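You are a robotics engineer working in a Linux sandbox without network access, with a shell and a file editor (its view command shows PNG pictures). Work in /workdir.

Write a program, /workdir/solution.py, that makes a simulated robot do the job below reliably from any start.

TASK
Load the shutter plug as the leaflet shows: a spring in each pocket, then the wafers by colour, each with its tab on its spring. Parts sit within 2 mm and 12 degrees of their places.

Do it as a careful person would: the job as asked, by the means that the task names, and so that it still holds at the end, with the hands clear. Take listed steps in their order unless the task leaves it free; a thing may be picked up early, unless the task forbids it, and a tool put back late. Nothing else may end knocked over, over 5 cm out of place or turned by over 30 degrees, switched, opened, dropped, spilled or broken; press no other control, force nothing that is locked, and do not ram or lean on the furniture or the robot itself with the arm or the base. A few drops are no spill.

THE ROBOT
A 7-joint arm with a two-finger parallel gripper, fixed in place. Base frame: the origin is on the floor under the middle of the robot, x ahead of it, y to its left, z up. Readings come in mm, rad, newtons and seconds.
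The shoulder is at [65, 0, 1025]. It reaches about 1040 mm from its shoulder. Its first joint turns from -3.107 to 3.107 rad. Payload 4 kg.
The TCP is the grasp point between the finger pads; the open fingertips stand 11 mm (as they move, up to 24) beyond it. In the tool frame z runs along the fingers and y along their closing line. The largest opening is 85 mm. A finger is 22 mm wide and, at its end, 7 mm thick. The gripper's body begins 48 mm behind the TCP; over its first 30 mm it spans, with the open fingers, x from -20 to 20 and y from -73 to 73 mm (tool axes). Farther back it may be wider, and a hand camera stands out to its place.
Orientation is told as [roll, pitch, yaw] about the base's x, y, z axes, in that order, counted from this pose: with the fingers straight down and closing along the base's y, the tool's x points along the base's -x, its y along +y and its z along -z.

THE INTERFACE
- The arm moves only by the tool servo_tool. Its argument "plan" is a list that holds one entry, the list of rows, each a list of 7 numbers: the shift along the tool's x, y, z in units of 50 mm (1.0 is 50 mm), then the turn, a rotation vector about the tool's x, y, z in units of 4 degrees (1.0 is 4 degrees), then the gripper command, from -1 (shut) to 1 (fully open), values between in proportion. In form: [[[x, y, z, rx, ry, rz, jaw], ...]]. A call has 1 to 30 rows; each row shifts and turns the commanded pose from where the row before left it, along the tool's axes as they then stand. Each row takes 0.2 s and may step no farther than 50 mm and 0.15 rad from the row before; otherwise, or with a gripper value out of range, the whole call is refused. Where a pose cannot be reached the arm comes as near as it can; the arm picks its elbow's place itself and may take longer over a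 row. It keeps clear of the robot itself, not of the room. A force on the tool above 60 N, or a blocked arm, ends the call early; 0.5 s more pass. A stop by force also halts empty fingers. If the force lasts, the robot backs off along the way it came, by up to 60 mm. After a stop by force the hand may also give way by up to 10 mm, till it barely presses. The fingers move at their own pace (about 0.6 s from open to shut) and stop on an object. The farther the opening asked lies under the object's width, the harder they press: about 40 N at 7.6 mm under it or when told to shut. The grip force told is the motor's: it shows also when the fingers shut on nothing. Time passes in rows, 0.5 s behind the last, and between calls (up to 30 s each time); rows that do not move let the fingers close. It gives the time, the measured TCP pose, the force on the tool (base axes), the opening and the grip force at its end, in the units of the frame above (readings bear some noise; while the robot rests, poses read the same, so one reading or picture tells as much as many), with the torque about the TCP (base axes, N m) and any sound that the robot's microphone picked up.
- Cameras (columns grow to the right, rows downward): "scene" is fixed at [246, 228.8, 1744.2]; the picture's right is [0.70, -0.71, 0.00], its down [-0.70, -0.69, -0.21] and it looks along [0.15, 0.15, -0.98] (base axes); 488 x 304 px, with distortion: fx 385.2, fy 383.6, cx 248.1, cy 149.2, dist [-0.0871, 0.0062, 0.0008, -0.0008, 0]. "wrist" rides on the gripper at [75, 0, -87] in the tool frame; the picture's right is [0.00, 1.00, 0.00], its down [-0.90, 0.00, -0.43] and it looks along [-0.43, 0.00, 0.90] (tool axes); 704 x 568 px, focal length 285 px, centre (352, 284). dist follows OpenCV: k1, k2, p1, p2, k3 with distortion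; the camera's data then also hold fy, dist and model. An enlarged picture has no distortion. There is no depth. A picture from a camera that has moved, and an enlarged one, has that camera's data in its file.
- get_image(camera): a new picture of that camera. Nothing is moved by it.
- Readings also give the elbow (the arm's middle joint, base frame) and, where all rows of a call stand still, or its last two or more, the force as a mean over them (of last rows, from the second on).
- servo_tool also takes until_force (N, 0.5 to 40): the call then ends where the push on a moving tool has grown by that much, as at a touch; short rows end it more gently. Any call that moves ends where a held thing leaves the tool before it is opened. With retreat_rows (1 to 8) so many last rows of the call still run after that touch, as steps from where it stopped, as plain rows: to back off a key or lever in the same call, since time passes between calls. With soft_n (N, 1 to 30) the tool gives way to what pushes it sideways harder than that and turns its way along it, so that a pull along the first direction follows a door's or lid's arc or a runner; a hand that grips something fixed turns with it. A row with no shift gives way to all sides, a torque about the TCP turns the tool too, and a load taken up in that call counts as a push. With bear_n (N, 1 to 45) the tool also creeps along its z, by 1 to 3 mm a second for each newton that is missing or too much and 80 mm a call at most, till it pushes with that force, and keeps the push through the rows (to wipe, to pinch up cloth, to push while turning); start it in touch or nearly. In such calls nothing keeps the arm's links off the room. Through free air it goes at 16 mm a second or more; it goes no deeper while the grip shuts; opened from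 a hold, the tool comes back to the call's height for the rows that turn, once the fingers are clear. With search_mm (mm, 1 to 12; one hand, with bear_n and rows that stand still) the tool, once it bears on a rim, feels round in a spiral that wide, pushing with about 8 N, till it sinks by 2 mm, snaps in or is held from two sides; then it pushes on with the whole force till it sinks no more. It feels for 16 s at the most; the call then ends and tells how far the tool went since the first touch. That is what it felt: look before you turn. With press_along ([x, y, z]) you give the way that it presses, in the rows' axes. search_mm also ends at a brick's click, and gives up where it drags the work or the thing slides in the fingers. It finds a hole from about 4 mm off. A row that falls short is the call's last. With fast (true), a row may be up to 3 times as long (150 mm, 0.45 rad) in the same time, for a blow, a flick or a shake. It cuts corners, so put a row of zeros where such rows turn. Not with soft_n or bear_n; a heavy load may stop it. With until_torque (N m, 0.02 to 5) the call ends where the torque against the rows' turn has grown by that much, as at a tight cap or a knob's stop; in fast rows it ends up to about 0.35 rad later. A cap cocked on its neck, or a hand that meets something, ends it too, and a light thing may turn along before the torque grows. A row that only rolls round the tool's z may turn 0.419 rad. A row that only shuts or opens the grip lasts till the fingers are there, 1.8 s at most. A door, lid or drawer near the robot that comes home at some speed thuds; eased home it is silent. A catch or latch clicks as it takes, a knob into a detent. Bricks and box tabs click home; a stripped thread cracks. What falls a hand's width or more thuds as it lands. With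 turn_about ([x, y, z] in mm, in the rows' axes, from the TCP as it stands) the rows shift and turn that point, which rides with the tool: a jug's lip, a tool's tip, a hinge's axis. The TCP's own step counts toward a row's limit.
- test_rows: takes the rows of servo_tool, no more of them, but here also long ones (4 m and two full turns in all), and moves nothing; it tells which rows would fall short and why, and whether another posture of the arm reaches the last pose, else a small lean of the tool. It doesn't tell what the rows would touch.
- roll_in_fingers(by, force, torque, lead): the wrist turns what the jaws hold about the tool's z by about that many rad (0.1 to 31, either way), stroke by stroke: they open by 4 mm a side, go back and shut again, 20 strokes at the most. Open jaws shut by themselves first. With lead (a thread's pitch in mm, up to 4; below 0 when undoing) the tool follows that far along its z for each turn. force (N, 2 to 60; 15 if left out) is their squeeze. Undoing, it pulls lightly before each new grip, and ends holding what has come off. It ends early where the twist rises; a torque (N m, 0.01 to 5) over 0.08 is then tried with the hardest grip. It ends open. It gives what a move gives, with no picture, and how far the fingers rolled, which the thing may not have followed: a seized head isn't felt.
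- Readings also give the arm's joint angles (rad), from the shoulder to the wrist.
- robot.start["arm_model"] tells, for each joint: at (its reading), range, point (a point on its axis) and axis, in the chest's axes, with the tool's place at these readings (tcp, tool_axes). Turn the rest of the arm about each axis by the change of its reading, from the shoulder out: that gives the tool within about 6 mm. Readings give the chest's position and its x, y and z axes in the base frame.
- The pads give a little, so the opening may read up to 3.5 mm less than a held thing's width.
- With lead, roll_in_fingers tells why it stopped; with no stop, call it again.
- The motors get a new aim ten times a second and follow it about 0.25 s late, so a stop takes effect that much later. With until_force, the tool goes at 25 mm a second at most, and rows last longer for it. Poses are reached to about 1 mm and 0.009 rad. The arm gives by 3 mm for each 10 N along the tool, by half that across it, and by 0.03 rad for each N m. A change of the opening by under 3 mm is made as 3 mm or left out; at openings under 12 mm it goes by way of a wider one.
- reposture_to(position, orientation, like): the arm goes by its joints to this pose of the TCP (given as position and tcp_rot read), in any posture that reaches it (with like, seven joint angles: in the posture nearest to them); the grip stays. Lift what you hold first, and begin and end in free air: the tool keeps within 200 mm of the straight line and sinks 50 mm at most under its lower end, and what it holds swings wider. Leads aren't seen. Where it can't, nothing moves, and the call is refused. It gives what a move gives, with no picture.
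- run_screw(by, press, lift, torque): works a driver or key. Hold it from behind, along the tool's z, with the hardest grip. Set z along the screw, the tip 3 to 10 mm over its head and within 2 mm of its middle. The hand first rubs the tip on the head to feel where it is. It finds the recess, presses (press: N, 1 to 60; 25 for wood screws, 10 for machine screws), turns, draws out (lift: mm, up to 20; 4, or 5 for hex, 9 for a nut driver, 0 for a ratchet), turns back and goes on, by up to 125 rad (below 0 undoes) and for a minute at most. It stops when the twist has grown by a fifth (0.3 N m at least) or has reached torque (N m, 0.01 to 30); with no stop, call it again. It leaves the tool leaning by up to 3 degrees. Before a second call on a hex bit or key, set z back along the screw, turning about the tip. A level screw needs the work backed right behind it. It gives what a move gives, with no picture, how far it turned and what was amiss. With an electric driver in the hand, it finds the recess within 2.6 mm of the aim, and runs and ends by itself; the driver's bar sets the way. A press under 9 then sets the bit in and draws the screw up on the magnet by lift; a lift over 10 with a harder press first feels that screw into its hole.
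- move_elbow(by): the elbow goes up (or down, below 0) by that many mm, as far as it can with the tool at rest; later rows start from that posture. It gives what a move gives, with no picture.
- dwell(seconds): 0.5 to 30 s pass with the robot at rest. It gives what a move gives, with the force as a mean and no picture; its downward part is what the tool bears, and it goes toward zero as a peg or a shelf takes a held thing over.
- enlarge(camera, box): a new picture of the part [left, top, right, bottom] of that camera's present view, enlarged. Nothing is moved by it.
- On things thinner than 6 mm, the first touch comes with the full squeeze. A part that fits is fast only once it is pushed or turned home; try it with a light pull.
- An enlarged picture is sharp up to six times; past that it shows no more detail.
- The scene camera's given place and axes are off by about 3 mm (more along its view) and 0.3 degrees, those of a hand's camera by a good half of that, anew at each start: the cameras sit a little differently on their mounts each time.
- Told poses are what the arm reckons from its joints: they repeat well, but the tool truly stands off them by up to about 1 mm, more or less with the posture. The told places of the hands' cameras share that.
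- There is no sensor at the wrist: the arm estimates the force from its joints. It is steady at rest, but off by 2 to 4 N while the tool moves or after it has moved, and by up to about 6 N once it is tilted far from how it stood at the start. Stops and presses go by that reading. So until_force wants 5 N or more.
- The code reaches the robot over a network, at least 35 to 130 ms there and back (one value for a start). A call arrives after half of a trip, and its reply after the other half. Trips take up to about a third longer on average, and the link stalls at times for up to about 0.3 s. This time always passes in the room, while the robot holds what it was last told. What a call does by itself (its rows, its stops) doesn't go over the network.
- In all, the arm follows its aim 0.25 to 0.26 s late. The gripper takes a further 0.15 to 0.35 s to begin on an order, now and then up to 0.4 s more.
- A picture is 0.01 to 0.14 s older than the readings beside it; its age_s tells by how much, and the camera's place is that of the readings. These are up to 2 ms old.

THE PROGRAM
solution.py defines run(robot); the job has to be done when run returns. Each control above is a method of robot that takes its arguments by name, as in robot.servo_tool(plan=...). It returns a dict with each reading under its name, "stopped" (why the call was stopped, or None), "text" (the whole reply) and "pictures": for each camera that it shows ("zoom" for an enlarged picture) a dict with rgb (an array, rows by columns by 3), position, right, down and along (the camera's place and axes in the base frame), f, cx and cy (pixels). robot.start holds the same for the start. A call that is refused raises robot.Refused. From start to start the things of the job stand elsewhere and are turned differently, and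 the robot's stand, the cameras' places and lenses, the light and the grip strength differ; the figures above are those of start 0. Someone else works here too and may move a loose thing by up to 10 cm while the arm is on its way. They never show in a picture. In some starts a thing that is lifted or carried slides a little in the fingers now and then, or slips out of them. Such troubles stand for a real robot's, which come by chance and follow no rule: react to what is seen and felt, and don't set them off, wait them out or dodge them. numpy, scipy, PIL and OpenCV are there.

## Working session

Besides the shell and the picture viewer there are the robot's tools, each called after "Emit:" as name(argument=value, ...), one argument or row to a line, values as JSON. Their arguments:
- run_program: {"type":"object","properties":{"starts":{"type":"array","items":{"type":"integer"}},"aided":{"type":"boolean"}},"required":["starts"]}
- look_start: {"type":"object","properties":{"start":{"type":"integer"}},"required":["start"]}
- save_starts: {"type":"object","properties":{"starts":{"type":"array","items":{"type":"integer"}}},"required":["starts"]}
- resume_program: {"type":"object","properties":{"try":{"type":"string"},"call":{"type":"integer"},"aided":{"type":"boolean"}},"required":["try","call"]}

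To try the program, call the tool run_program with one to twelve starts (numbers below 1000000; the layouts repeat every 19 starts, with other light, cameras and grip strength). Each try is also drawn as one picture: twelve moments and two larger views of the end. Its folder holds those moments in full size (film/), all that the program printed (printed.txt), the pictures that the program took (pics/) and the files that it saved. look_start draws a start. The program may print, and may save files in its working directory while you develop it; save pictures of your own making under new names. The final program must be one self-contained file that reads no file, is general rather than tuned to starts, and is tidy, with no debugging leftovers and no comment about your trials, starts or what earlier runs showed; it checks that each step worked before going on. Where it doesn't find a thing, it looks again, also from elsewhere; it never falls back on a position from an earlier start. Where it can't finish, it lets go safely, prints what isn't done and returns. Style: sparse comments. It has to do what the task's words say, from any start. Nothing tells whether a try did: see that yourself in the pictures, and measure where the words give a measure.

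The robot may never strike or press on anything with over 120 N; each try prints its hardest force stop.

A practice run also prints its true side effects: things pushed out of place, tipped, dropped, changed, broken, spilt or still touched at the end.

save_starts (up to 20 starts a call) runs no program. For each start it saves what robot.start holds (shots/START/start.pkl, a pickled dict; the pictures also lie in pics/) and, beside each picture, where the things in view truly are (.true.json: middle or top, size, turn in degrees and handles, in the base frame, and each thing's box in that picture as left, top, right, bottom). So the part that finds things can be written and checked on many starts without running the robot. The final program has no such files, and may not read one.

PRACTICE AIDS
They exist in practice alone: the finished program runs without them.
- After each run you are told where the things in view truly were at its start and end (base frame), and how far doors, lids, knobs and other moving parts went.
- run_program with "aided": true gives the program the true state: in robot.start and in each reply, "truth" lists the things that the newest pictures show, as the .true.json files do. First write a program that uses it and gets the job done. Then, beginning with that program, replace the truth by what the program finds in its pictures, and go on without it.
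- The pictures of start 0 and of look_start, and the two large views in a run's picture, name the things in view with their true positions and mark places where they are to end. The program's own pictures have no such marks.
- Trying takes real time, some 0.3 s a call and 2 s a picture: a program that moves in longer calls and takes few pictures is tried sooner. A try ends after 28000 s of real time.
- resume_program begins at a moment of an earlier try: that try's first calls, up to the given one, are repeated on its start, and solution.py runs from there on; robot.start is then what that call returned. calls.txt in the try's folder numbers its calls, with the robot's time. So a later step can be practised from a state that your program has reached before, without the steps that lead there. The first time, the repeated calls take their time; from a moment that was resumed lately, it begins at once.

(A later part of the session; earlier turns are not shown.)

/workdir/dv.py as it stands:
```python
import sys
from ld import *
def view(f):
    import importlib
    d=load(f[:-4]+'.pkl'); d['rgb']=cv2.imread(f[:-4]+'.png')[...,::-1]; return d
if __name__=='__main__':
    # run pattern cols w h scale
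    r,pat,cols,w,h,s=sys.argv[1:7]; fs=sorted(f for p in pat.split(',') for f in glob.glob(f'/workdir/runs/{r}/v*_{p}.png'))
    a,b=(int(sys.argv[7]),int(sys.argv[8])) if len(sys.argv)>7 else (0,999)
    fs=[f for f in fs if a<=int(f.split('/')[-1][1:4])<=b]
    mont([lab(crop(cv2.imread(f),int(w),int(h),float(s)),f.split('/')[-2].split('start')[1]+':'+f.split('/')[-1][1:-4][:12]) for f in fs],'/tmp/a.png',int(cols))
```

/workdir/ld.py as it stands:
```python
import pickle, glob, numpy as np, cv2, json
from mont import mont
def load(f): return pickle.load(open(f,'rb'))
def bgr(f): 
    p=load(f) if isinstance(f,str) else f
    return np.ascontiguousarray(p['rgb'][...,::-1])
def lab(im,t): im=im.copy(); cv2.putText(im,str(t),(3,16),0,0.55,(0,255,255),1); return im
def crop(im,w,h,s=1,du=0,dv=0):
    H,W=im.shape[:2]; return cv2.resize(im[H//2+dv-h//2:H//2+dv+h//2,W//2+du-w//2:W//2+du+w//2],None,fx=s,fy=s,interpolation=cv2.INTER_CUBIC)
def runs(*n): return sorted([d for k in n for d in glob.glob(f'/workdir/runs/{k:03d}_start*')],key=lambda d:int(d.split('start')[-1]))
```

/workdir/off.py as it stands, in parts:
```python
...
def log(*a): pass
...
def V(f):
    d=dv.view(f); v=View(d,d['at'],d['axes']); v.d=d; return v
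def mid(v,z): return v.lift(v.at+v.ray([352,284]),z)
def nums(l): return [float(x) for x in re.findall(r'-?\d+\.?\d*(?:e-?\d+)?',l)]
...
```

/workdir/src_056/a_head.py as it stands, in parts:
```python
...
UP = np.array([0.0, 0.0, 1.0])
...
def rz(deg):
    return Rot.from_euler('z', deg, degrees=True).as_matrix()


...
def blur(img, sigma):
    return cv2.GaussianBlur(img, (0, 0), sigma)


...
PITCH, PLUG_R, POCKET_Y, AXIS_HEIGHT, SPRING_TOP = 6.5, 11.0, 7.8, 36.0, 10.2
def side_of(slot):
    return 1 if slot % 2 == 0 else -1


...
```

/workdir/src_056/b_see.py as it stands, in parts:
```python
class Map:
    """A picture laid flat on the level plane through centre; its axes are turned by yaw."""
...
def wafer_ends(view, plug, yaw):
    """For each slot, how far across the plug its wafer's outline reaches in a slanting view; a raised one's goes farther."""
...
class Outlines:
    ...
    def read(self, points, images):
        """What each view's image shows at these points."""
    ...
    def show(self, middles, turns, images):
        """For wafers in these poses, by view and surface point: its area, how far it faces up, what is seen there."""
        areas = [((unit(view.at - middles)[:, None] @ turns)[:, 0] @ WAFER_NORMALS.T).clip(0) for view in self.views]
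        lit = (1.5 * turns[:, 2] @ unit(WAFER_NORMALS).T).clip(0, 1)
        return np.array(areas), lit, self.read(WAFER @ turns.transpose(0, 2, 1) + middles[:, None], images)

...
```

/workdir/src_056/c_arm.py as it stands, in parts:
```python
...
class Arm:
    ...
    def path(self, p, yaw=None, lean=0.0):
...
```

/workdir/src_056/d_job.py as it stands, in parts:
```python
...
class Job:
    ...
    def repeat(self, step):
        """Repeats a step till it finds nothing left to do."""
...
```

Emit:
run_program(
  starts=[155,156,157,158,159,160,161,162,163,164,165,166],
)

```text
start 155: the program ran to its end; ended at 839 s after 523 calls; force stops 0; side effects: none; picture: runs/057_start155/film.png
truly, at the start (base frame, mm): copper wafer middle [599.0, 186.0, 763.0], turned -27.0 degrees; wafer spring middle [378.0, 398.0, 746.0], turned 144.0 degrees; brass wafer middle [474.0, 249.0, 763.0], turned -27.0 degrees; wafer holder middle [536.0, 217.0, 749.0], turned -27.0 degrees
truly, at the end (base frame, mm): wafer spring middle [535.0, 338.0, 778.0], turned 68.0 degrees; copper wafer middle [537.0, 349.0, 778.0], turned -45.0 degrees; wafer spring middle [532.0, 363.0, 778.0], turned -91.0 degrees; brass wafer middle [539.0, 343.0, 779.0], turned 135.0 degrees; wafer spring middle [542.0, 354.0, 778.0], turned 59.0 degrees; steel wafer middle [530.0, 352.0, 778.0], turned 135.0 degrees; wafer spring middle [526.0, 347.0, 778.0], turned 147.0 degrees; steel wafer middle [527.0, 359.0, 778.0], turned -45.0 degrees; wafer spring middle [516.0, 356.0, 778.0], turned -42.0 degrees; copper wafer middle [518.0, 367.0, 778.0], turned -45.0 degrees; wafer spring middle [523.0, 372.0, 778.0], turned -28.0 degrees; brass wafer middle [521.0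, 361.0, 778.0], turned 135.0 degrees; shutter plug middle [529.0, 355.0, 776.0], turned -45.0 degrees; wafer holder middle [535.0, 216.0, 749.0], turned -27.0 degrees; leaflet middle [634.0, 573.0, 873.0], turned -52.0 degrees; spring holder middle [389.0, 453.0, 750.0], turned -45.0 degrees

start 156: the program ran to its end; ended at 764 s after 474 calls; force stops 0; side effects: none; picture: runs/057_start156/film.png
truly, at the start (base frame, mm): copper wafer middle [494.0, 148.0, 763.0], turned -44.0 degrees; brass wafer middle [413.0, 225.0, 763.0], turned -44.0 degrees; steel wafer middle [453.0, 187.0, 763.0], turned -44.0 degrees; steel wafer middle [433.0, 206.0, 763.0], turned -44.0 degrees; copper wafer middle [474.0, 167.0, 763.0], turned -44.0 degrees; brass wafer middle [393.0, 245.0, 763.0], turned -44.0 degrees; shutter plug middle [460.0, 354.0, 776.0], turned -45.0 degrees; spring holder middle [305.0, 450.0, 750.0], turned -47.0 degrees; wafer holder middle [442.0, 195.0, 749.0], turned -44.0 degrees; leaflet middle [559.0, 499.0, 873.0], turned -59.0 degrees
truly, at the end (base frame, mm): wafer spring middle [472.0, 352.0, 778.0], turned 120.0 degrees; copper wafer middle [467.0, 348.0, 778.0], turned -45.0 degrees; wafer spring middle [463.0, 361.0, 778.0], turned -123.0 degrees; brass wafer middle [470.0, 341.0, 779.0], turned 135.0 degrees; wafer spring middle [454.0, 371.0, 778.0], turned -120.0 degrees; steel wafer middle [461.0, 350.0, 778.0], turned 135.0 degrees; wafer spring middle [447.0, 355.0, 778.0], turned 133.0 degrees; steel wafer middle [458.0, 357.0, 779.0], turned -44.0 degrees; wafer spring middle [456.0, 346.0, 778.0], turned 99.0 degrees; copper wafer middle [449.0, 366.0, 778.0], turned -45.0 degrees; wafer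 spring middle [466.0, 337.0, 778.0], turned -96.0 degrees; brass wafer middle [452.0, 359.0, 778.0], turned 135.0 degrees; shutter plug middle [460.0, 353.0, 776.0], turned -45.0 degrees; leaflet middle [559.0, 499.0, 873.0], turned -59.0 degrees; wafer holder middle [442.0, 195.0, 749.0], turned -44.0 degrees; spring holder middle [305.0, 450.0, 750.0], turned -47.0 degrees

start 157: the program ran to its end; ended at 857 s after 544 calls; force stops 0; side effects: none; picture: runs/057_start157/film.png
truly, at the start (base frame, mm): copper wafer middle [696.0, 278.0, 763.0], turned -23.0 degrees; brass wafer middle [593.0, 322.0, 763.0], turned -23.0 degrees; steel wafer middle [645.0, 300.0, 763.0], turned -23.0 degrees; steel wafer middle [619.0, 311.0, 763.0], turned -23.0 degrees; copper wafer middle [671.0, 289.0, 763.0], turned -23.0 degrees; brass wafer middle [568.0, 333.0, 763.0], turned -23.0 degrees; shutter plug middle [566.0, 460.0, 776.0], turned -45.0 degrees; wafer holder middle [632.0, 305.0, 749.0], turned -23.0 degrees; spring holder middle [424.0, 559.0, 750.0], turned -45.0 degrees
truly, at the end (base frame, mm): wafer spring middle [569.0, 468.0, 778.0], turned 4.0 degrees; copper wafer middle [573.0, 454.0, 778.0], turned -45.0 degrees; wafer spring middle [572.0, 442.0, 778.0], turned 173.0 degrees; brass wafer middle [576.0, 447.0, 779.0], turned 135.0 degrees; wafer spring middle [562.0, 451.0, 778.0], turned 150.0 degrees; steel wafer middle [567.0, 456.0, 778.0], turned 135.0 degrees; wafer spring middle [553.0, 461.0, 778.0], turned -120.0 degrees; steel wafer middle [564.0, 463.0, 778.0], turned -45.0 degrees; wafer spring middle [560.0, 477.0, 778.0], turned 17.0 degrees; copper wafer middle [555.0, 472.0, 778.0], turned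 -45.0 degrees; wafer spring middle [578.0, 458.0, 778.0], turned 171.0 degrees; brass wafer middle [558.0, 466.0, 778.0], turned 135.0 degrees; shutter plug middle [566.0, 459.0, 776.0], turned -45.0 degrees; wafer holder middle [631.0, 305.0, 749.0], turned -23.0 degrees; spring holder middle [424.0, 559.0, 750.0], turned -45.0 degrees; leaflet middle [748.0, 660.0, 873.0], turned -43.0 degrees

start 158: the program ran to its end; ended at 706 s after 430 calls; force stops 0; side effects: none; picture: runs/057_start158/film.png
truly, at the start (base frame, mm): brass wafer middle [522.0, 232.0, 763.0], turned -61.0 degrees; brass wafer middle [509.0, 256.0, 763.0], turned -61.0 degrees
truly, at the end (base frame, mm): wafer spring middle [607.0, 336.0, 778.0], turned 4.0 degrees; copper wafer middle [609.0, 348.0, 779.0], turned -45.0 degrees; wafer spring middle [598.0, 346.0, 778.0], turned 159.0 degrees; brass wafer middle [611.0, 341.0, 778.0], turned 135.0 degrees; wafer spring middle [613.0, 352.0, 778.0], turned -65.0 degrees; steel wafer middle [602.0, 350.0, 778.0], turned 135.0 degrees; wafer spring middle [588.0, 355.0, 778.0], turned -25.0 degrees; steel wafer middle [599.0, 357.0, 778.0], turned -45.0 degrees; wafer spring middle [595.0, 371.0, 778.0], turned 18.0 degrees; copper wafer middle [590.0, 366.0, 778.0], turned -45.0 degrees; wafer spring middle [604.0, 362.0, 778.0], turned 40.0 degrees; brass wafer middle [593.0, 360.0, 778.0], turned 135.0 degrees; shutter plug middle [601.0, 353.0, 776.0], turned -45.0 degrees; wafer holder middle [542.0, 194.0, 749.0], turned -60.0 degrees; spring holder middle [460.0, 453.0, 750.0], turned -45.0 degrees; leaflet middle [763.0, 583.0, 873.0], turned -38.0 degrees

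start 159: the program ran to its end; ended at 731 s after 460 calls; force stops 0; side effects: none; picture: runs/057_start159/film.png
truly, at the start (base frame, mm): 
truly, at the end (base frame, mm): wafer spring middle [507.0, 458.0, 778.0], turned 122.0 degrees; copper wafer middle [503.0, 454.0, 779.0], turned -44.0 degrees; wafer spring middle [498.0, 468.0, 778.0], turned 118.0 degrees; brass wafer middle [505.0, 447.0, 779.0], turned 136.0 degrees; wafer spring middle [482.0, 461.0, 778.0], turned 178.0 degrees; steel wafer middle [496.0, 457.0, 779.0], turned 135.0 degrees; wafer spring middle [492.0, 452.0, 778.0], turned -1.0 degrees; steel wafer middle [494.0, 463.0, 778.0], turned -45.0 degrees; wafer spring middle [489.0, 477.0, 778.0], turned 147.0 degrees; copper wafer middle [484.0, 472.0, 778.0], turned -45.0 degrees; wafer spring middle [501.0, 443.0, 778.0], turned 34.0 degrees; brass wafer middle [487.0, 466.0, 778.0], turned 135.0 degrees; shutter plug middle [495.0, 459.0, 776.0], turned -45.0 degrees; leaflet middle [669.0, 514.0, 873.0], turned -38.0 degrees; wafer holder middle [428.0, 302.0, 749.0], turned -48.0 degrees; spring holder middle [354.0, 559.0, 750.0], turned -45.0 degrees

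start 160: the program ran to its end; ended at 1130 s after 713 calls; force stops 0; side effects: none; picture: runs/057_start160/film.png
truly, at the start (base frame, mm): wafer spring middle [271.0, 677.0, 746.0], turned 120.0 degrees; copper wafer middle [621.0, 317.0, 763.0], turned -13.0 degrees; brass wafer middle [512.0, 342.0, 763.0], turned -13.0 degrees; steel wafer middle [567.0, 329.0, 763.0], turned -13.0 degrees; steel wafer middle [539.0, 336.0, 763.0], turned -13.0 degrees; copper wafer middle [594.0, 323.0, 763.0], turned -13.0 degrees; brass wafer middle [485.0, 348.0, 763.0], turned -13.0 degrees; spring holder middle [388.0, 405.0, 750.0], turned -34.0 degrees; shutter plug middle [530.0, 495.0, 776.0], turned -45.0 degrees; wafer holder middle [553.0, 331.0, 749.0], turned -13.0 degrees
truly, at the end (base frame, mm): wafer spring middle [522.0, 515.0, 778.0], turned 120.0 degrees; copper wafer middle [536.0, 491.0, 778.0], turned -44.0 degrees; wafer spring middle [525.0, 490.0, 778.0], turned -33.0 degrees; brass wafer middle [538.0, 485.0, 778.0], turned 135.0 degrees; wafer spring middle [531.0, 505.0, 778.0], turned -64.0 degrees; steel wafer middle [529.0, 494.0, 778.0], turned 135.0 degrees; wafer spring middle [540.0, 496.0, 778.0], turned 66.0 degrees; steel wafer middle [526.0, 501.0, 778.0], turned -44.0 degrees; wafer spring middle [515.0, 499.0, 778.0], turned 170.0 degrees; copper wafer middle [517.0, 510.0, 778.0], turned -45.0 degrees; wafer spring middle [534.0, 481.0, 778.0], turned 91.0 degrees; brass wafer middle [520.0, 503.0, 778.0], turned 135.0 degrees; shutter plug middle [528.0, 497.0, 776.0], turned -45.0 degrees; leaflet middle [622.0, 702.0, 873.0], turned -55.0 degrees; spring holder middle [385.0, 407.0, 750.0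], turned -34.0 degrees; wafer holder middle [553.0, 331.0, 749.0], turned -13.0 degrees

start 161: the program ran to its end; ended at 893 s after 569 calls; force stops 0; side effects: none; picture: runs/057_start161/film.png
truly, at the start (base frame, mm): wafer holder middle [490.0, 312.0, 749.0], turned -39.0 degrees; shutter plug middle [495.0, 460.0, 776.0], turned -45.0 degrees
truly, at the end (base frame, mm): wafer spring middle [507.0, 459.0, 778.0], turned 122.0 degrees; copper wafer middle [503.0, 454.0, 778.0], turned -45.0 degrees; wafer spring middle [482.0, 461.0, 778.0], turned -45.0 degrees; brass wafer middle [505.0, 448.0, 778.0], turned 135.0 degrees; wafer spring middle [501.0, 443.0, 778.0], turned -42.0 degrees; steel wafer middle [496.0, 457.0, 778.0], turned 134.0 degrees; wafer spring middle [492.0, 452.0, 778.0], turned -115.0 degrees; steel wafer middle [493.0, 463.0, 778.0], turned -45.0 degrees; wafer spring middle [498.0, 468.0, 778.0], turned -78.0 degrees; copper wafer middle [484.0, 472.0, 778.0], turned -45.0 degrees; wafer spring middle [489.0, 477.0, 778.0], turned -30.0 degrees; brass wafer middle [487.0, 466.0, 778.0], turned 135.0 degrees; shutter plug middle [495.0, 460.0, 776.0], turned -45.0 degrees; wafer holder middle [490.0, 311.0, 749.0], turned -39.0 degrees; leaflet middle [571.0, 711.0, 873.0], turned -45.0 degrees; spring holder middle [354.0, 559.0, 750.0], turned -45.0 degrees

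start 162: the program ran to its end; ended at 680 s after 429 calls; force stops 0; side effects: none; picture: runs/057_start162/film.png
truly, at the start (base frame, mm): wafer spring middle [315.0, 404.0, 746.0], turned 174.0 degrees
truly, at the end (base frame, mm): wafer spring middle [481.0, 392.0, 778.0], turned 27.0 degrees; copper wafer middle [501.0, 384.0, 779.0], turned -46.0 degrees; wafer spring middle [497.0, 398.0, 778.0], turned -33.0 degrees; brass wafer middle [504.0, 378.0, 778.0], turned 135.0 degrees; wafer spring middle [506.0, 389.0, 778.0], turned 46.0 degrees; steel wafer middle [495.0, 387.0, 779.0], turned 135.0 degrees; wafer spring middle [499.0, 373.0, 778.0], turned 180.0 degrees; steel wafer middle [492.0, 394.0, 778.0], turned -45.0 degrees; wafer spring middle [490.0, 383.0, 778.0], turned 36.0 degrees; copper wafer middle [483.0, 403.0, 778.0], turned -45.0 degrees; wafer spring middle [488.0, 407.0, 778.0], turned 63.0 degrees; brass wafer middle [486.0, 396.0, 778.0], turned 135.0 degrees; shutter plug middle [494.0, 390.0, 776.0], turned -45.0 degrees; leaflet middle [597.0, 523.0, 873.0], turned -48.0 degrees; spring holder middle [354.0, 488.0, 750.0], turned -45.0 degrees; wafer holder middle [644.0, 246.0, 749.0], turned -42.0 degrees

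start 163: the program ran to its end; ended at 652 s after 418 calls; force stops 0; side effects: none; picture: runs/057_start163/film.png
truly, at the start (base frame, mm): brass wafer middle [415.0, 168.0, 763.0], turned -18.0 degrees; brass wafer middle [388.0, 177.0, 763.0], turned -18.0 degrees; shutter plug middle [424.0, 389.0, 776.0], turned -45.0 degrees; spring holder middle [283.0, 488.0, 750.0], turned -45.0 degrees; wafer holder middle [455.0, 154.0, 749.0], turned -18.0 degrees
truly, at the end (base frame, mm): wafer spring middle [430.0, 373.0, 778.0], turned 87.0 degrees; copper wafer middle [432.0, 383.0, 778.0], turned -45.0 degrees; wafer spring middle [411.0, 391.0, 778.0], turned 152.0 degrees; brass wafer middle [435.0, 377.0, 779.0], turned 135.0 degrees; wafer spring middle [436.0, 388.0, 778.0], turned -99.0 degrees; steel wafer middle [425.0, 386.0, 778.0], turned 136.0 degrees; wafer spring middle [421.0, 382.0, 778.0], turned 83.0 degrees; steel wafer middle [423.0, 393.0, 778.0], turned -46.0 degrees; wafer spring middle [427.0, 397.0, 778.0], turned -139.0 degrees; copper wafer middle [414.0, 402.0, 778.0], turned -45.0 degrees; wafer spring middle [418.0, 406.0, 778.0], turned -2.0 degrees; brass wafer middle [416.0, 395.0, 778.0], turned 135.0 degrees; shutter plug middle [424.0, 389.0, 776.0], turned -45.0 degrees; leaflet middle [565.0, 588.0, 873.0], turned -53.0 degrees; spring holder middle [283.0, 488.0, 750.0], turned -45.0 degrees; wafer holder middle [454.0, 154.0, 749.0], turned -18.0 degrees

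start 164: the program ran to its end; ended at 1047 s after 641 calls; force stops 0; side effects: none; picture: runs/057_start164/film.png
truly, at the start (base frame, mm): copper wafer middle [669.0, 127.0, 763.0], turned -28.0 degrees; brass wafer middle [570.0, 180.0, 763.0], turned -28.0 degrees; steel wafer middle [620.0, 154.0, 763.0], turned -28.0 degrees; steel wafer middle [595.0, 167.0, 763.0], turned -28.0 degrees; copper wafer middle [644.0, 140.0, 763.0], turned -28.0 degrees; brass wafer middle [546.0, 193.0, 763.0], turned -28.0 degrees; spring holder middle [389.0, 453.0, 750.0], turned -45.0 degrees; shutter plug middle [530.0, 354.0, 776.0], turned -45.0 degrees
truly, at the end (base frame, mm): wafer spring middle [543.0, 352.0, 778.0], turned -180.0 degrees; copper wafer middle [538.0, 348.0, 778.0], turned -45.0 degrees; wafer spring middle [518.0, 355.0, 778.0], turned -84.0 degrees; brass wafer middle [541.0, 341.0, 778.0], turned 136.0 degrees; wafer spring middle [524.0, 371.0, 778.0], turned 147.0 degrees; steel wafer middle [531.0, 351.0, 778.0], turned 135.0 degrees; wafer spring middle [527.0, 346.0, 778.0], turned -127.0 degrees; steel wafer middle [529.0, 357.0, 779.0], turned -45.0 degrees; wafer spring middle [533.0, 362.0, 778.0], turned -65.0 degrees; copper wafer middle [519.0, 366.0, 778.0], turned -45.0 degrees; wafer spring middle [536.0, 337.0, 778.0], turned 114.0 degrees; brass wafer middle [522.0, 360.0, 778.0], turned 135.0 degrees; shutter plug middle [530.0, 353.0, 776.0], turned -45.0 degrees; leaflet middle [602.0, 571.0, 873.0], turned -47.0 degrees; spring holder middle [389.0, 453.0, 750.0], turned -45.0 degrees; wafer holder middle [607.0, 159.0, 749.0], turned -28.0 degrees

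start 165: the program ran to its end; ended at 672 s after 432 calls; force stops 0; side effects: none; picture: runs/057_start165/film.png
truly, at the start (base frame, mm): wafer spring middle [186.0, 490.0, 746.0], turned 68.0 degrees; wafer spring middle [215.0, 519.0, 746.0], turned -9.0 degrees; brass wafer middle [558.0, 290.0, 763.0], turned -76.0 degrees; steel wafer middle [572.0, 236.0, 763.0], turned -76.0 degrees; wafer spring middle [235.0, 501.0, 746.0], turned 80.0 degrees; steel wafer middle [565.0, 263.0, 763.0], turned -76.0 degrees; copper wafer middle [578.0, 208.0, 763.0], turned -76.0 degrees; brass wafer middle [551.0, 317.0, 763.0], turned -76.0 degrees; shutter plug middle [424.0, 389.0, 776.0], turned -45.0 degrees; spring holder middle [283.0, 488.0, 750.0], turned -45.0 degrees; leaflet middle [611.0, 517.0, 873.0], turned -48.0 degrees; wafer holder middle [567.0, 249.0, 749.0], turned -76.0 degrees
truly, at the end (base frame, mm): wafer spring middle [412.0, 390.0, 778.0], turned 66.0 degrees; copper wafer middle [432.0, 383.0, 778.0], turned -45.0 degrees; wafer spring middle [437.0, 387.0, 778.0], turned 63.0 degrees; brass wafer middle [435.0, 376.0, 779.0], turned 136.0 degrees; wafer spring middle [421.0, 381.0, 778.0], turned -60.0 degrees; steel wafer middle [426.0, 385.0, 778.0], turned 135.0 degrees; wafer spring middle [427.0, 397.0, 778.0], turned 176.0 degrees; steel wafer middle [423.0, 392.0, 778.0], turned -45.0 degrees; wafer spring middle [430.0, 372.0, 778.0], turned 146.0 degrees; copper wafer middle [414.0, 401.0, 778.0], turned -45.0 degrees; wafer spring middle [418.0, 406.0, 778.0], turned 7.0 degrees; brass wafer middle [416.0, 395.0, 778.0], turned 135.0 degrees; shutter plug middle [424.0, 388.0, 776.0], turned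 -45.0 degrees; leaflet middle [611.0, 517.0, 873.0], turned -48.0 degrees; spring holder middle [283.0, 488.0, 750.0], turned -45.0 degrees; wafer holder middle [567.0, 249.0, 749.0], turned -76.0 degrees

start 166: the program ran to its end; ended at 768 s after 493 calls; force stops 0; side effects: none; picture: runs/057_start166/film.png
truly, at the start (base frame, mm): copper wafer middle [502.0, 188.0, 763.0], turned -29.0 degrees; wafer spring middle [260.0, 467.0, 742.0], turned -24.0 degrees; brass wafer middle [404.0, 243.0, 763.0], turned -29.0 degrees; steel wafer middle [453.0, 215.0, 763.0], turned -29.0 degrees; steel wafer middle [428.0, 229.0, 763.0], turned -29.0 degrees; copper wafer middle [477.0, 202.0, 763.0], turned -29.0 degrees; brass wafer middle [379.0, 256.0, 763.0], turned -29.0 degrees; shutter plug middle [460.0, 354.0, 776.0], turned -45.0 degrees; wafer holder middle [440.0, 221.0, 749.0], turned -29.0 degrees; leaflet middle [584.0, 556.0, 873.0], turned -43.0 degrees; spring holder middle [319.0, 456.0, 750.0], turned -45.0 degrees
truly, at the end (base frame, mm): wafer spring middle [456.0, 346.0, 778.0], turned -150.0 degrees; copper wafer middle [467.0, 348.0, 779.0], turned -45.0 degrees; wafer spring middle [465.0, 337.0, 778.0], turned -30.0 degrees; brass wafer middle [470.0, 341.0, 779.0], turned 135.0 degrees; wafer spring middle [472.0, 352.0, 778.0], turned -77.0 degrees; steel wafer middle [461.0, 350.0, 778.0], turned 135.0 degrees; wafer spring middle [447.0, 355.0, 778.0], turned 30.0 degrees; steel wafer middle [458.0, 357.0, 778.0], turned -45.0 degrees; wafer spring middle [463.0, 362.0, 778.0], turned 150.0 degrees; copper wafer middle [449.0, 366.0, 778.0], turned -45.0 degrees; wafer spring middle [454.0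, 371.0, 778.0], turned -123.0 degrees; brass wafer middle [452.0, 359.0, 778.0], turned 135.0 degrees; shutter plug middle [460.0, 353.0, 776.0], turned -45.0 degrees; wafer holder middle [439.0, 221.0, 749.0], turned -29.0 degrees; leaflet middle [584.0, 556.0, 873.0], turned -43.0 degrees; spring holder middle [319.0, 456.0, 750.0], turned -45.0 degrees
```

```bash
cd /workdir; for d in runs/057_*; do echo "== $d"; grep -E "^ends|MISSED|STOP|Done|Not done|stuck|Traceback|astray|real time" $d/log.txt | cut -c1-220; done
```

```text
== runs/057_start155
   STOP 197.8 stopped in row 9: the held thing left the tool; the commanded pose is now the measured one [499.8, 376.0, 839.4] 0.0
MISSED stopped in row 9: the held thing left the tool; the commanded pose is now the measured one [499.8 376.  839.4] 0.0 [0.557, 0.846, -0.281, 1.283, 0.239, 1.042, 1.485]
   STOP 197.8 stopped in row 9: the held thing left the tool; the commanded pose is now the measured one [499.8, 376.0, 839.4] 0.0
stuck 3.0069774156787616
ends [5.7 5.7 5.6 5.6 5.7 5.7] 0.0
Done: six springs and six wafers are in.
real time 595.0991468429565
== runs/057_start156
   STOP 153.5 stopped in row 3: the held thing left the tool; the commanded pose is now the measured one [249.1, 466.2, 785.6] 0.0
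MISSED stopped in row 3: the held thing left the tool; the commanded pose is now the measured one [249.1 466.2 785.6] 0.0 [1.361, 0.775, 0.29, 1.649, -0.298, 0.759, -0.201]
   STOP 153.5 stopped in row 3: the held thing left the tool; the commanded pose is now the measured one [249.1, 466.2, 785.6] 0.0
stuck 3.355005560106406
ends [6.4 6.4 6.2 6.2 6.3 7.1] 0.7500000000000009
Done: six springs and six wafers are in.
real time 555.1549620628357
== runs/057_start157
stuck 3.1756345493877234
stuck 3.3757425490907735
ends [6.5 6.5 6.4 6.3 6.3 6.3] 0.15000000000000124
Done: six springs and six wafers are in.
real time 584.3141837120056
== runs/057_start158
stuck 3.435731797580843
ends [6.7 6.6 6.5 6.5 6.6 6.6] 0.09999999999999964
Done: six springs and six wafers are in.
real time 520.4271504878998
== runs/057_start159
stuck 3.55705446764955
stuck 3.55705446764955
ends [7.9 7.9 7.8 8.4 8.6 9.3] 1.1500000000000021
Done: six springs and six wafers are in.
real time 535.4524383544922
== runs/057_start160
   STOP 320.9 stopped in row 4: the held thing left the tool; the commanded pose is now the measured one [489.2, 446.4, 840.1] 0.0
MISSED stopped in row 4: the held thing left the tool; the commanded pose is now the measured one [489.2 446.4 840.1] 0.0 [0.817, 0.916, 0.03, 1.084, -0.024, 1.143, 1.569]
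   STOP 320.9 stopped in row 4: the held thing left the tool; the commanded pose is now the measured one [489.2, 446.4, 840.1] 0.0
ends [8.2 5.8 5.7 5.7 5.8 5.8] 2.4000000000000012
ends [8.5 6.1 6.  6.  6.1 6.1] 2.4000000000000004
ends [8.5 6.1 6.  6.  6.1 6.1] 2.4000000000000004
ends [8.6 6.3 6.1 6.2 6.2 6.2] 2.4000000000000012
ends [7.9 5.5 5.4 5.4 5.4 5.5] 2.4499999999999993
ends [8.  5.6 5.5 5.5 5.6 5.6] 2.4000000000000004
ends [7.9 5.5 5.4 5.4 5.5 5.5] 2.3999999999999995
Not done (too many attempts failed). Counted from the blue end, springs [] and wafers [] are not in.
real time 722.8520903587341
== runs/057_start161
   STOP 343.0 stopped in row 5: the held thing left the tool; the commanded pose is now the measured one [505.3, 355.5, 839.6] 0.0
MISSED stopped in row 5: the held thing left the tool; the commanded pose is now the measured one [505.3 355.5 839.6] 0.0 [0.721, 0.805, 0.087, 1.326, -0.07, 1.014, 0.239]
   STOP 343.0 stopped in row 5: the held thing left the tool; the commanded pose is now the measured one [505.3, 355.5, 839.6] 0.0
ends [7.4 7.3 7.1 7.3 7.3 7.3] 0.09999999999999964
Done: six springs and six wafers are in.
real time 618.1718695163727
== runs/057_start162
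stuck 3.058249654435258
ends [6.5 6.5 6.6 6.4 6.3 6.3] 0.15000000000000036
Done: six springs and six wafers are in.
real time 488.99501061439514
== runs/057_start163
ends [5.9 5.9 5.9 5.9 6.  6. ] 0.10000000000000053
Done: six springs and six wafers are in.
real time 477.5497016906738
== runs/057_start164
   STOP 473.7 stopped in row 4: the held thing left the tool; the commanded pose is now the measured one [576.4, 206.2, 840.1] 0.0
MISSED stopped in row 4: the held thing left the tool; the commanded pose is now the measured one [576.4 206.2 840.1] 0.0 [0.45, 0.777, 0.131, 1.389, -0.112, 0.983, 0.724]
   STOP 473.7 stopped in row 4: the held thing left the tool; the commanded pose is now the measured one [576.4, 206.2, 840.1] 0.0
   STOP 569.8 stopped in row 6: the held thing left the tool; the commanded pose is now the measured one [483.2, 400.0, 778.7] 8.4
MISSED stopped in row 6: the held thing left the tool; the commanded pose is now the measured one [483.2 400.  778.7] 8.4 [0.965, 0.976, -0.007, 1.281, 0.494, 1.023, 1.1]
   STOP 569.8 stopped in row 6: the held thing left the tool; the commanded pose is now the measured one [483.2, 400.0, 778.7] 8.4
stuck 2.7157972553529817
ends [6.2 6.3 6.3 6.3 6.4 6.4] 0.10000000000000053
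Done: six springs and six wafers are in.
real time 697.8940165042877
== runs/057_start165
ends [6.5 6.5 6.3 6.4 6.5 6.5] 8.881784197001252e-16
Done: six springs and six wafers are in.
real time 485.35337257385254
== runs/057_start166
stuck 3.1393639852294655
ends [6.7 6.7 6.6 6.6 6.6 6.6] 0.09999999999999964
Done: six springs and six wafers are in.
real time 567.3981845378876
```

```bash
cd /workdir && ls runs/057_start160 | grep level | head; ls runs/057_start159 | grep level; python3 - <<'E'
import cv2, glob, numpy as np
ims=[]
for s in (160,159,156,155):
    f=sorted(glob.glob(f'runs/057_start{s}/v*_level.png'))[0]
    im=cv2.imread(f); print(im.shape); ims.append(im)
cv2.imwrite('/tmp/lv.png', np.vstack([np.hstack(ims[:2]),np.hstack(ims[2:])]))
E
```

```text
v108_level.pkl
v108_level.png
v111_level.pkl
v111_level.png
v114_level.pkl
v114_level.png
v117_level.pkl
v117_level.png
v120_level.pkl
v120_level.png
v075_level.pkl
v075_level.png
(568, 704, 3)
(568, 704, 3)
(568, 704, 3)
(568, 704, 3)
```

View /tmp/lv.png

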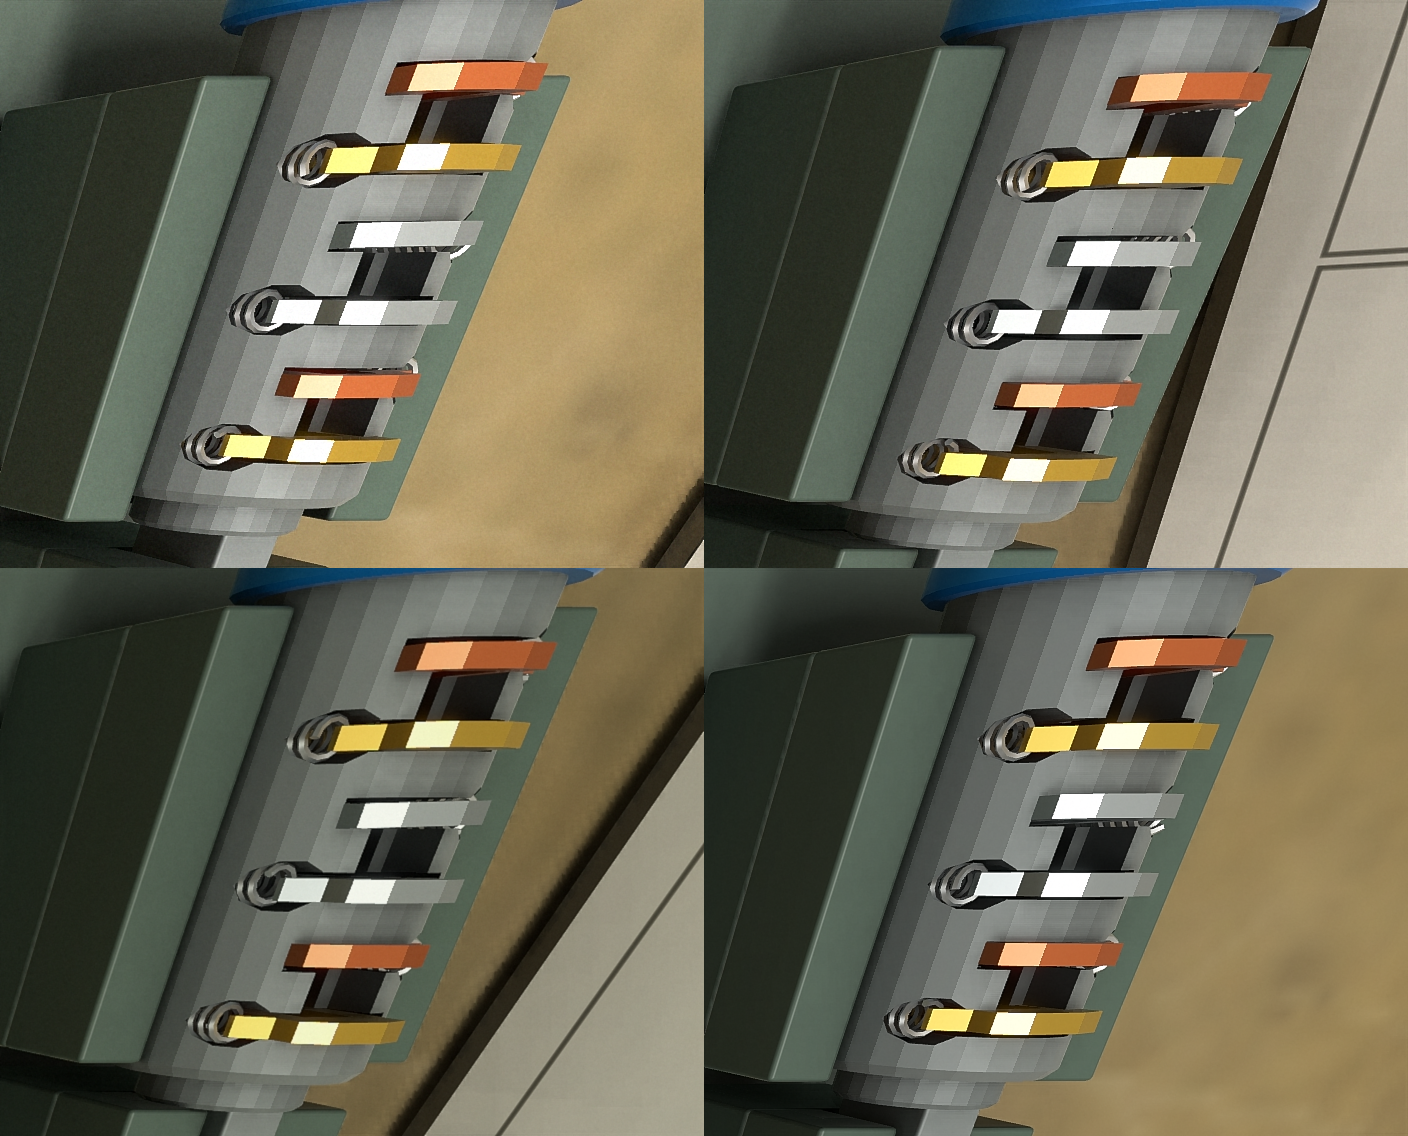

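```bash
cd /workdir && cat off.py; ls runs | grep -E "05[2-6]"; ls runs/055*/ | grep -v pkl | head -50; cat src/x_end.py; grep -E "^(fit|slid|follow)" runs/057_start160/log.txt | tail -5
```

```text
import glob, re, os, sys, numpy as np
def log(*a): pass
def tag(*a): pass
exec(''.join(open(f'/workdir/src/{n}.py').read() for n in ('a_head','b_see','c_arm','d_job')))
from ld import *
import dv
np.set_printoptions(suppress=True,precision=2,linewidth=200,legacy='1.25')
def V(f):
    d=dv.view(f); v=View(d,d['at'],d['axes']); v.d=d; return v
def mid(v,z): return v.lift(v.at+v.ray([352,284]),z)
def nums(l): return [float(x) for x in re.findall(r'-?\d+\.?\d*(?:e-?\d+)?',l)]
def job_of(d):
    L=open(d+'/log.txt').read().split('\n')
    j=Job.__new__(Job); j.chance=np.random.default_rng(0); j.misses=0; j.spots=[]; j.awkward=[]; j.rack=None; j.open=list(range(6))
    k=[i for i,l in enumerate(L) if l.startswith('plug ') and nums(l)[-1]>.6][0]
    n=nums(L[k]); name=re.search(r'v\d+_\w+',L[k-1]).group()
    j.neutral=plug_grey(V(f'{d}/{name}.png'),np.array(n[:3]),n[3])
    f=[nums(l) for l in L if l.startswith('fit')][:2]; f=np.mean(f,0); j.plug,j.yaw=f[:3],f[3]; j.bench=j.plug[2]-36
    v=V(sorted(glob.glob(d+'/*_over.png'))[0]); flat=Map(v,j.place(0,0,-36),j.yaw,(420,260),1.5)
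    j.wood=Wood(flat.rgb[flat.away(j.place(0,-60,0))<130],j.neutral); j.leaflet_room=room_map(flat,leaflet_area(flat,j.wood)); j.front=front_edge(flat)
    j.log=L; j.cradle=j.plug.copy(); j.seated=set()
    return j
def triples(d):
    fs=sorted(glob.glob(d+'/*_three.png'))
    return [fs[k:k+3] for k in range(0,len(fs)-2,3)]
052_start148
053_start148
054_start148
055_start148
056_start151
calls.txt
film
film.png
log.txt
pics
printed.txt
solution.py
v001_s100.png
v002_s120.png
v003_s141.png
v004_s168.png
v005_wcheck.png
v006_s100.png
v007_s120.png
v008_s141.png
v009_s168.png
v010_wcheck.png
v011_missed.png


def work(self):
    a = self.arm
    self.repeat(self.get_bearings)
    spot = self.place(16, -44, -36)
    for rep in range(3):
      for squeeze, press in product((3.5, 7, 12), (0, 2)):
        a.unwind()
        found = self.sight_wafer(np.append(spot[:2], self.bench + 15), 25, CODE)
        if not found:
            self.search_for(patches, 16, TILES); self.survey(spot)
            spot = min(self.spots, key=lambda s: np.linalg.norm(s - spot)); continue
        things, body, turn = found
        spot = body.mean(0)
        yaw = bearing(turn[:, 1]) + 90
        if abs(wrap(yaw - self.yaw + 90)) > 90: yaw += 180
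        depth, tips, width = self.grip_from_above(things, body, yaw, -2 if rep != 1 else 2, False)
        phase = 'grip'
        try:
            self.reach_round(body, tips, width, yaw)
            if press: a.shift(0, 0, press)
            a.grip(22 - squeeze)
            gap, f, cf = a.gap, a.reply['grasp_force'], a.reply['contact_force']
            tag('gripped'); a.look(spot, 118)
            phase = 'lift'
            a.shift(0, 0, -8)
            tag('lifted'); a.look(a.at([0, 0, TIP]), 118)
            phase = 'carry'
            self.set_down(self.place(16, -60, -36), self.held, self.yaw - 90)
            spot = self.place(16, -60, -36)
            log('RESULT', squeeze, press, 'ok', gap, f, cf, depth)
        except Missed as m:
            log('RESULT', squeeze, press, 'lost in', phase, gap, f, cf, depth, str(m)[:30])
            a.read(a.reply, sync=True); a.rise(a.p[2] + 25)
Job.work = work
slid 0.3999999999999986 [ 0.34  0.05 -0.01] 0.9753086419753086
slid 0.3999999999999986 [ 0.34  0.54 -0.01] 0.9938271604938271
slid 0.29999999999999716 [0.27 0.26 0.01] 0.9876543209876543
slid 0.49999999999999645 [0.51 0.21 0.01] 0.9567901234567902
slid 0.29999999999999716 [0.26 0.39 0.01] 0.9876543209876543
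```

```bash
cd /workdir && cat src/x_press.py; cat runs/055*/log.txt | head -40; cat > /tmp/e1.py <<'E'
import sys; sys.path.insert(0,'/workdir')
from off import *
def ends2(view, plug, yaw, show=None):
    ends = []
    for slot in range(6):
        flat = Map(view, plug + rz(yaw) @ [(slot - 2.5) * PITCH, 8, 11.8], yaw, (3.8, 4), 0.1)
        img = np.log(blur(flat.rgb, 2) + 12)
        ridge = np.minimum(*(abs(img[:, 26:-26] - flank).max(2) for flank in (img[:, :-52], img[:, 52:])))
        wide = cv2.erode(ridge, np.ones((1, 11)), borderValue=0).max(1)
        ends.append(4 + flat.res * np.append(wide > 0.13, False).argmin() + 0.3 * side_of(slot))
        if show is not None: show.append(np.hstack([flat.rgb[...,::-1], np.repeat((ridge*500).clip(0,255)[...,None],3,2), np.repeat(np.repeat((255*(wide>.13))[:,None,None],3,2),6,1)]))
    return np.array(ends)
rows=[]
for d in sorted(glob.glob('/workdir/runs/057_*')):
    L=open(d+'/log.txt').read().split('\n')
    f=np.mean([nums(l) for l in L if l.startswith('fit')][-2:],0); yaw=f[3]
    for p in sorted(glob.glob(d+'/*_level.png'))[:2]:
        v=V(p); plug=mid(v,f[2]+11)-11*UP
        s=[]; e0=wafer_ends(v,plug,yaw); e=ends2(v,plug,yaw,s); rows.append(np.hstack(s))
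        print(d[-3:],e0,e,round(e.max()-np.median(e),2))
cv2.imwrite('/tmp/e.png',cv2.resize(np.vstack(rows).astype(np.uint8),None,fx=1.5,fy=1.3))
E
python3 /tmp/e1.py
```

```text
def work(self):
    a = self.arm
    a.mount = np.array([76.27, 1.2, -89.62]); a.jaw = jaw_for(14)
    self.plug, self.yaw = np.array([459.55, 353.75, 776.15]), -44.84
    self.bench = 740.1; self.seated = set(range(6))
    for rep in range(2):
        for side in (-100, -120, -141, -168):
            tag(f's{-side}'); self.look_down(self.place(0, 0, 11), CLOSE_LOOK, self.yaw, 118, (0, side))
        self.move(self.seat_of(5) + 19 * UP, [4, 0, TIP], self.yaw - 90)
        self.open = [5]; self.press_down(5)
Job.work = work
      [v001_s100 t=1150.2]
      [v002_s120 t=1151.4]
      [v003_s141 t=1152.7]
      [v004_s168 t=1153.9]
      [v005_wcheck t=1158.5]
lower 3 -0.4 [468.7 340.  829.1] [1.6, 0.2, -0.2]
lower 3 -0.6 [467.6 339.3 825.9] [1.2, 1.6, 0.1]
lower 3 -0.8 [468.2 339.6 822.7] [0.0, 1.5, -0.2]
lower 3 -0.7 [468.3 339.8 819.8] [1.0, 1.5, -1.0]
lower 3 -0.6 [468.4 339.8 816.9] [0.8, 1.4, -0.7]
lower 3 1.9 [468.8 340.1 816.4] [0.0, 0.7, 3.7]
stuck 3.2500479999839627
lower 3 0.1 [468.1 339.2 818.1] [-0.2, 1.4, -1.3]
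lower 3 0.4 [468.3 339.2 815.4] [-0.2, 1.7, -1.4]
lower 1 0.4 [468.1 339.2 814.4] [0.0, 1.3, -1.1]
lower 1 0.2 [468.1 339.3 813.2] [-0.4, 1.8, -1.2]
pressed 0.05009599987204183
      [v006_s100 t=1181.4]
      [v007_s120 t=1182.7]
      [v008_s141 t=1184.0]
      [v009_s168 t=1185.2]
      [v010_wcheck t=1189.8]
lower 3 -0.6 [468.3 339.7 828.4] [0.5, 2.0, -0.7]
lower 3 -0.3 [468.6 339.5 825.7] [-0.4, 2.5, -0.7]
lower 3 -0.3 [468.4 340.  822.7] [-0.8, 1.1, -0.3]
lower 3 -0.0 [468.4 340.  820. ] [-0.4, 0.4, 0.9]
lower 3 -0.2 [468.6 339.  816.8] [0.6, 0.1, 0.5]
lower 3 -0.0 [468.7 339.1 814. ] [1.0, 0.0, 0.3]
lower 1 0.2 [468.6 339.3 813.2] [1.1, -0.2, 0.3]
pressed 0.050155999687035546
Done: six springs and six wafers are in.
      [v011_missed t=1202.7]
real time 42.53619360923767
155 [ 9.9  9.9  9.9  9.9 10.  10. ] [ 9.9  9.9  7.7  9.9  9.9 10. ] 0.1
156 [11.2 11.2 11.  11.1 11.1 11.1] [11.2 11.2  8.9 11.  11.1 11.1] 0.1
157 [11.5 11.4 11.2 11.2 11.3 11.3] [11.5 11.4  9.  11.2 11.2 11.2] 0.3
158 [12.2 11.8 12.1 11.8 12.2 11.8] [12.1 11.8  9.9 11.8 12.2 11.8] 0.4
159 [12.1 11.8 12.  11.8 12.1 11.8] [12.1 11.8  9.8 11.8 12.1 11.8] 0.3
160 [12.4 10.1 10.  10.  10.  10. ] [10.1 10.   7.1 10.  10.  10. ] 0.1
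160 [10.9  8.5  8.4  8.4  8.4  8.4] [8.5 8.5 6.2 8.4 8.4 8.4] 0.1
161 [11.1 11.1 10.8 11.  11.1 11.1] [11.1 11.1  8.9 11.  11.1 11.1] 0.0
162 [10.6 10.5 10.4 10.4 10.4 10.4] [10.4 10.5  8.2 10.4 10.4 10.4] 0.1
163 [10.7 10.8 10.6 10.7 10.8 10.9] [10.7 10.8  8.6 10.7 10.8 10.8] 0.05
164 [10.9 11.  11.  11.  11.1 11.1] [10.9 11.   8.9 10.9 11.  11.1] 0.15
165 [10.3 10.2 10.1 10.1 10.2 10.2] [10.2 10.2  8.  10.1 10.2 10.2] 0.0
166 [11.1 11.  10.9 10.9 11.  11. ] [11.  11.   8.8 10.9 11.  11. ] 0.0
```

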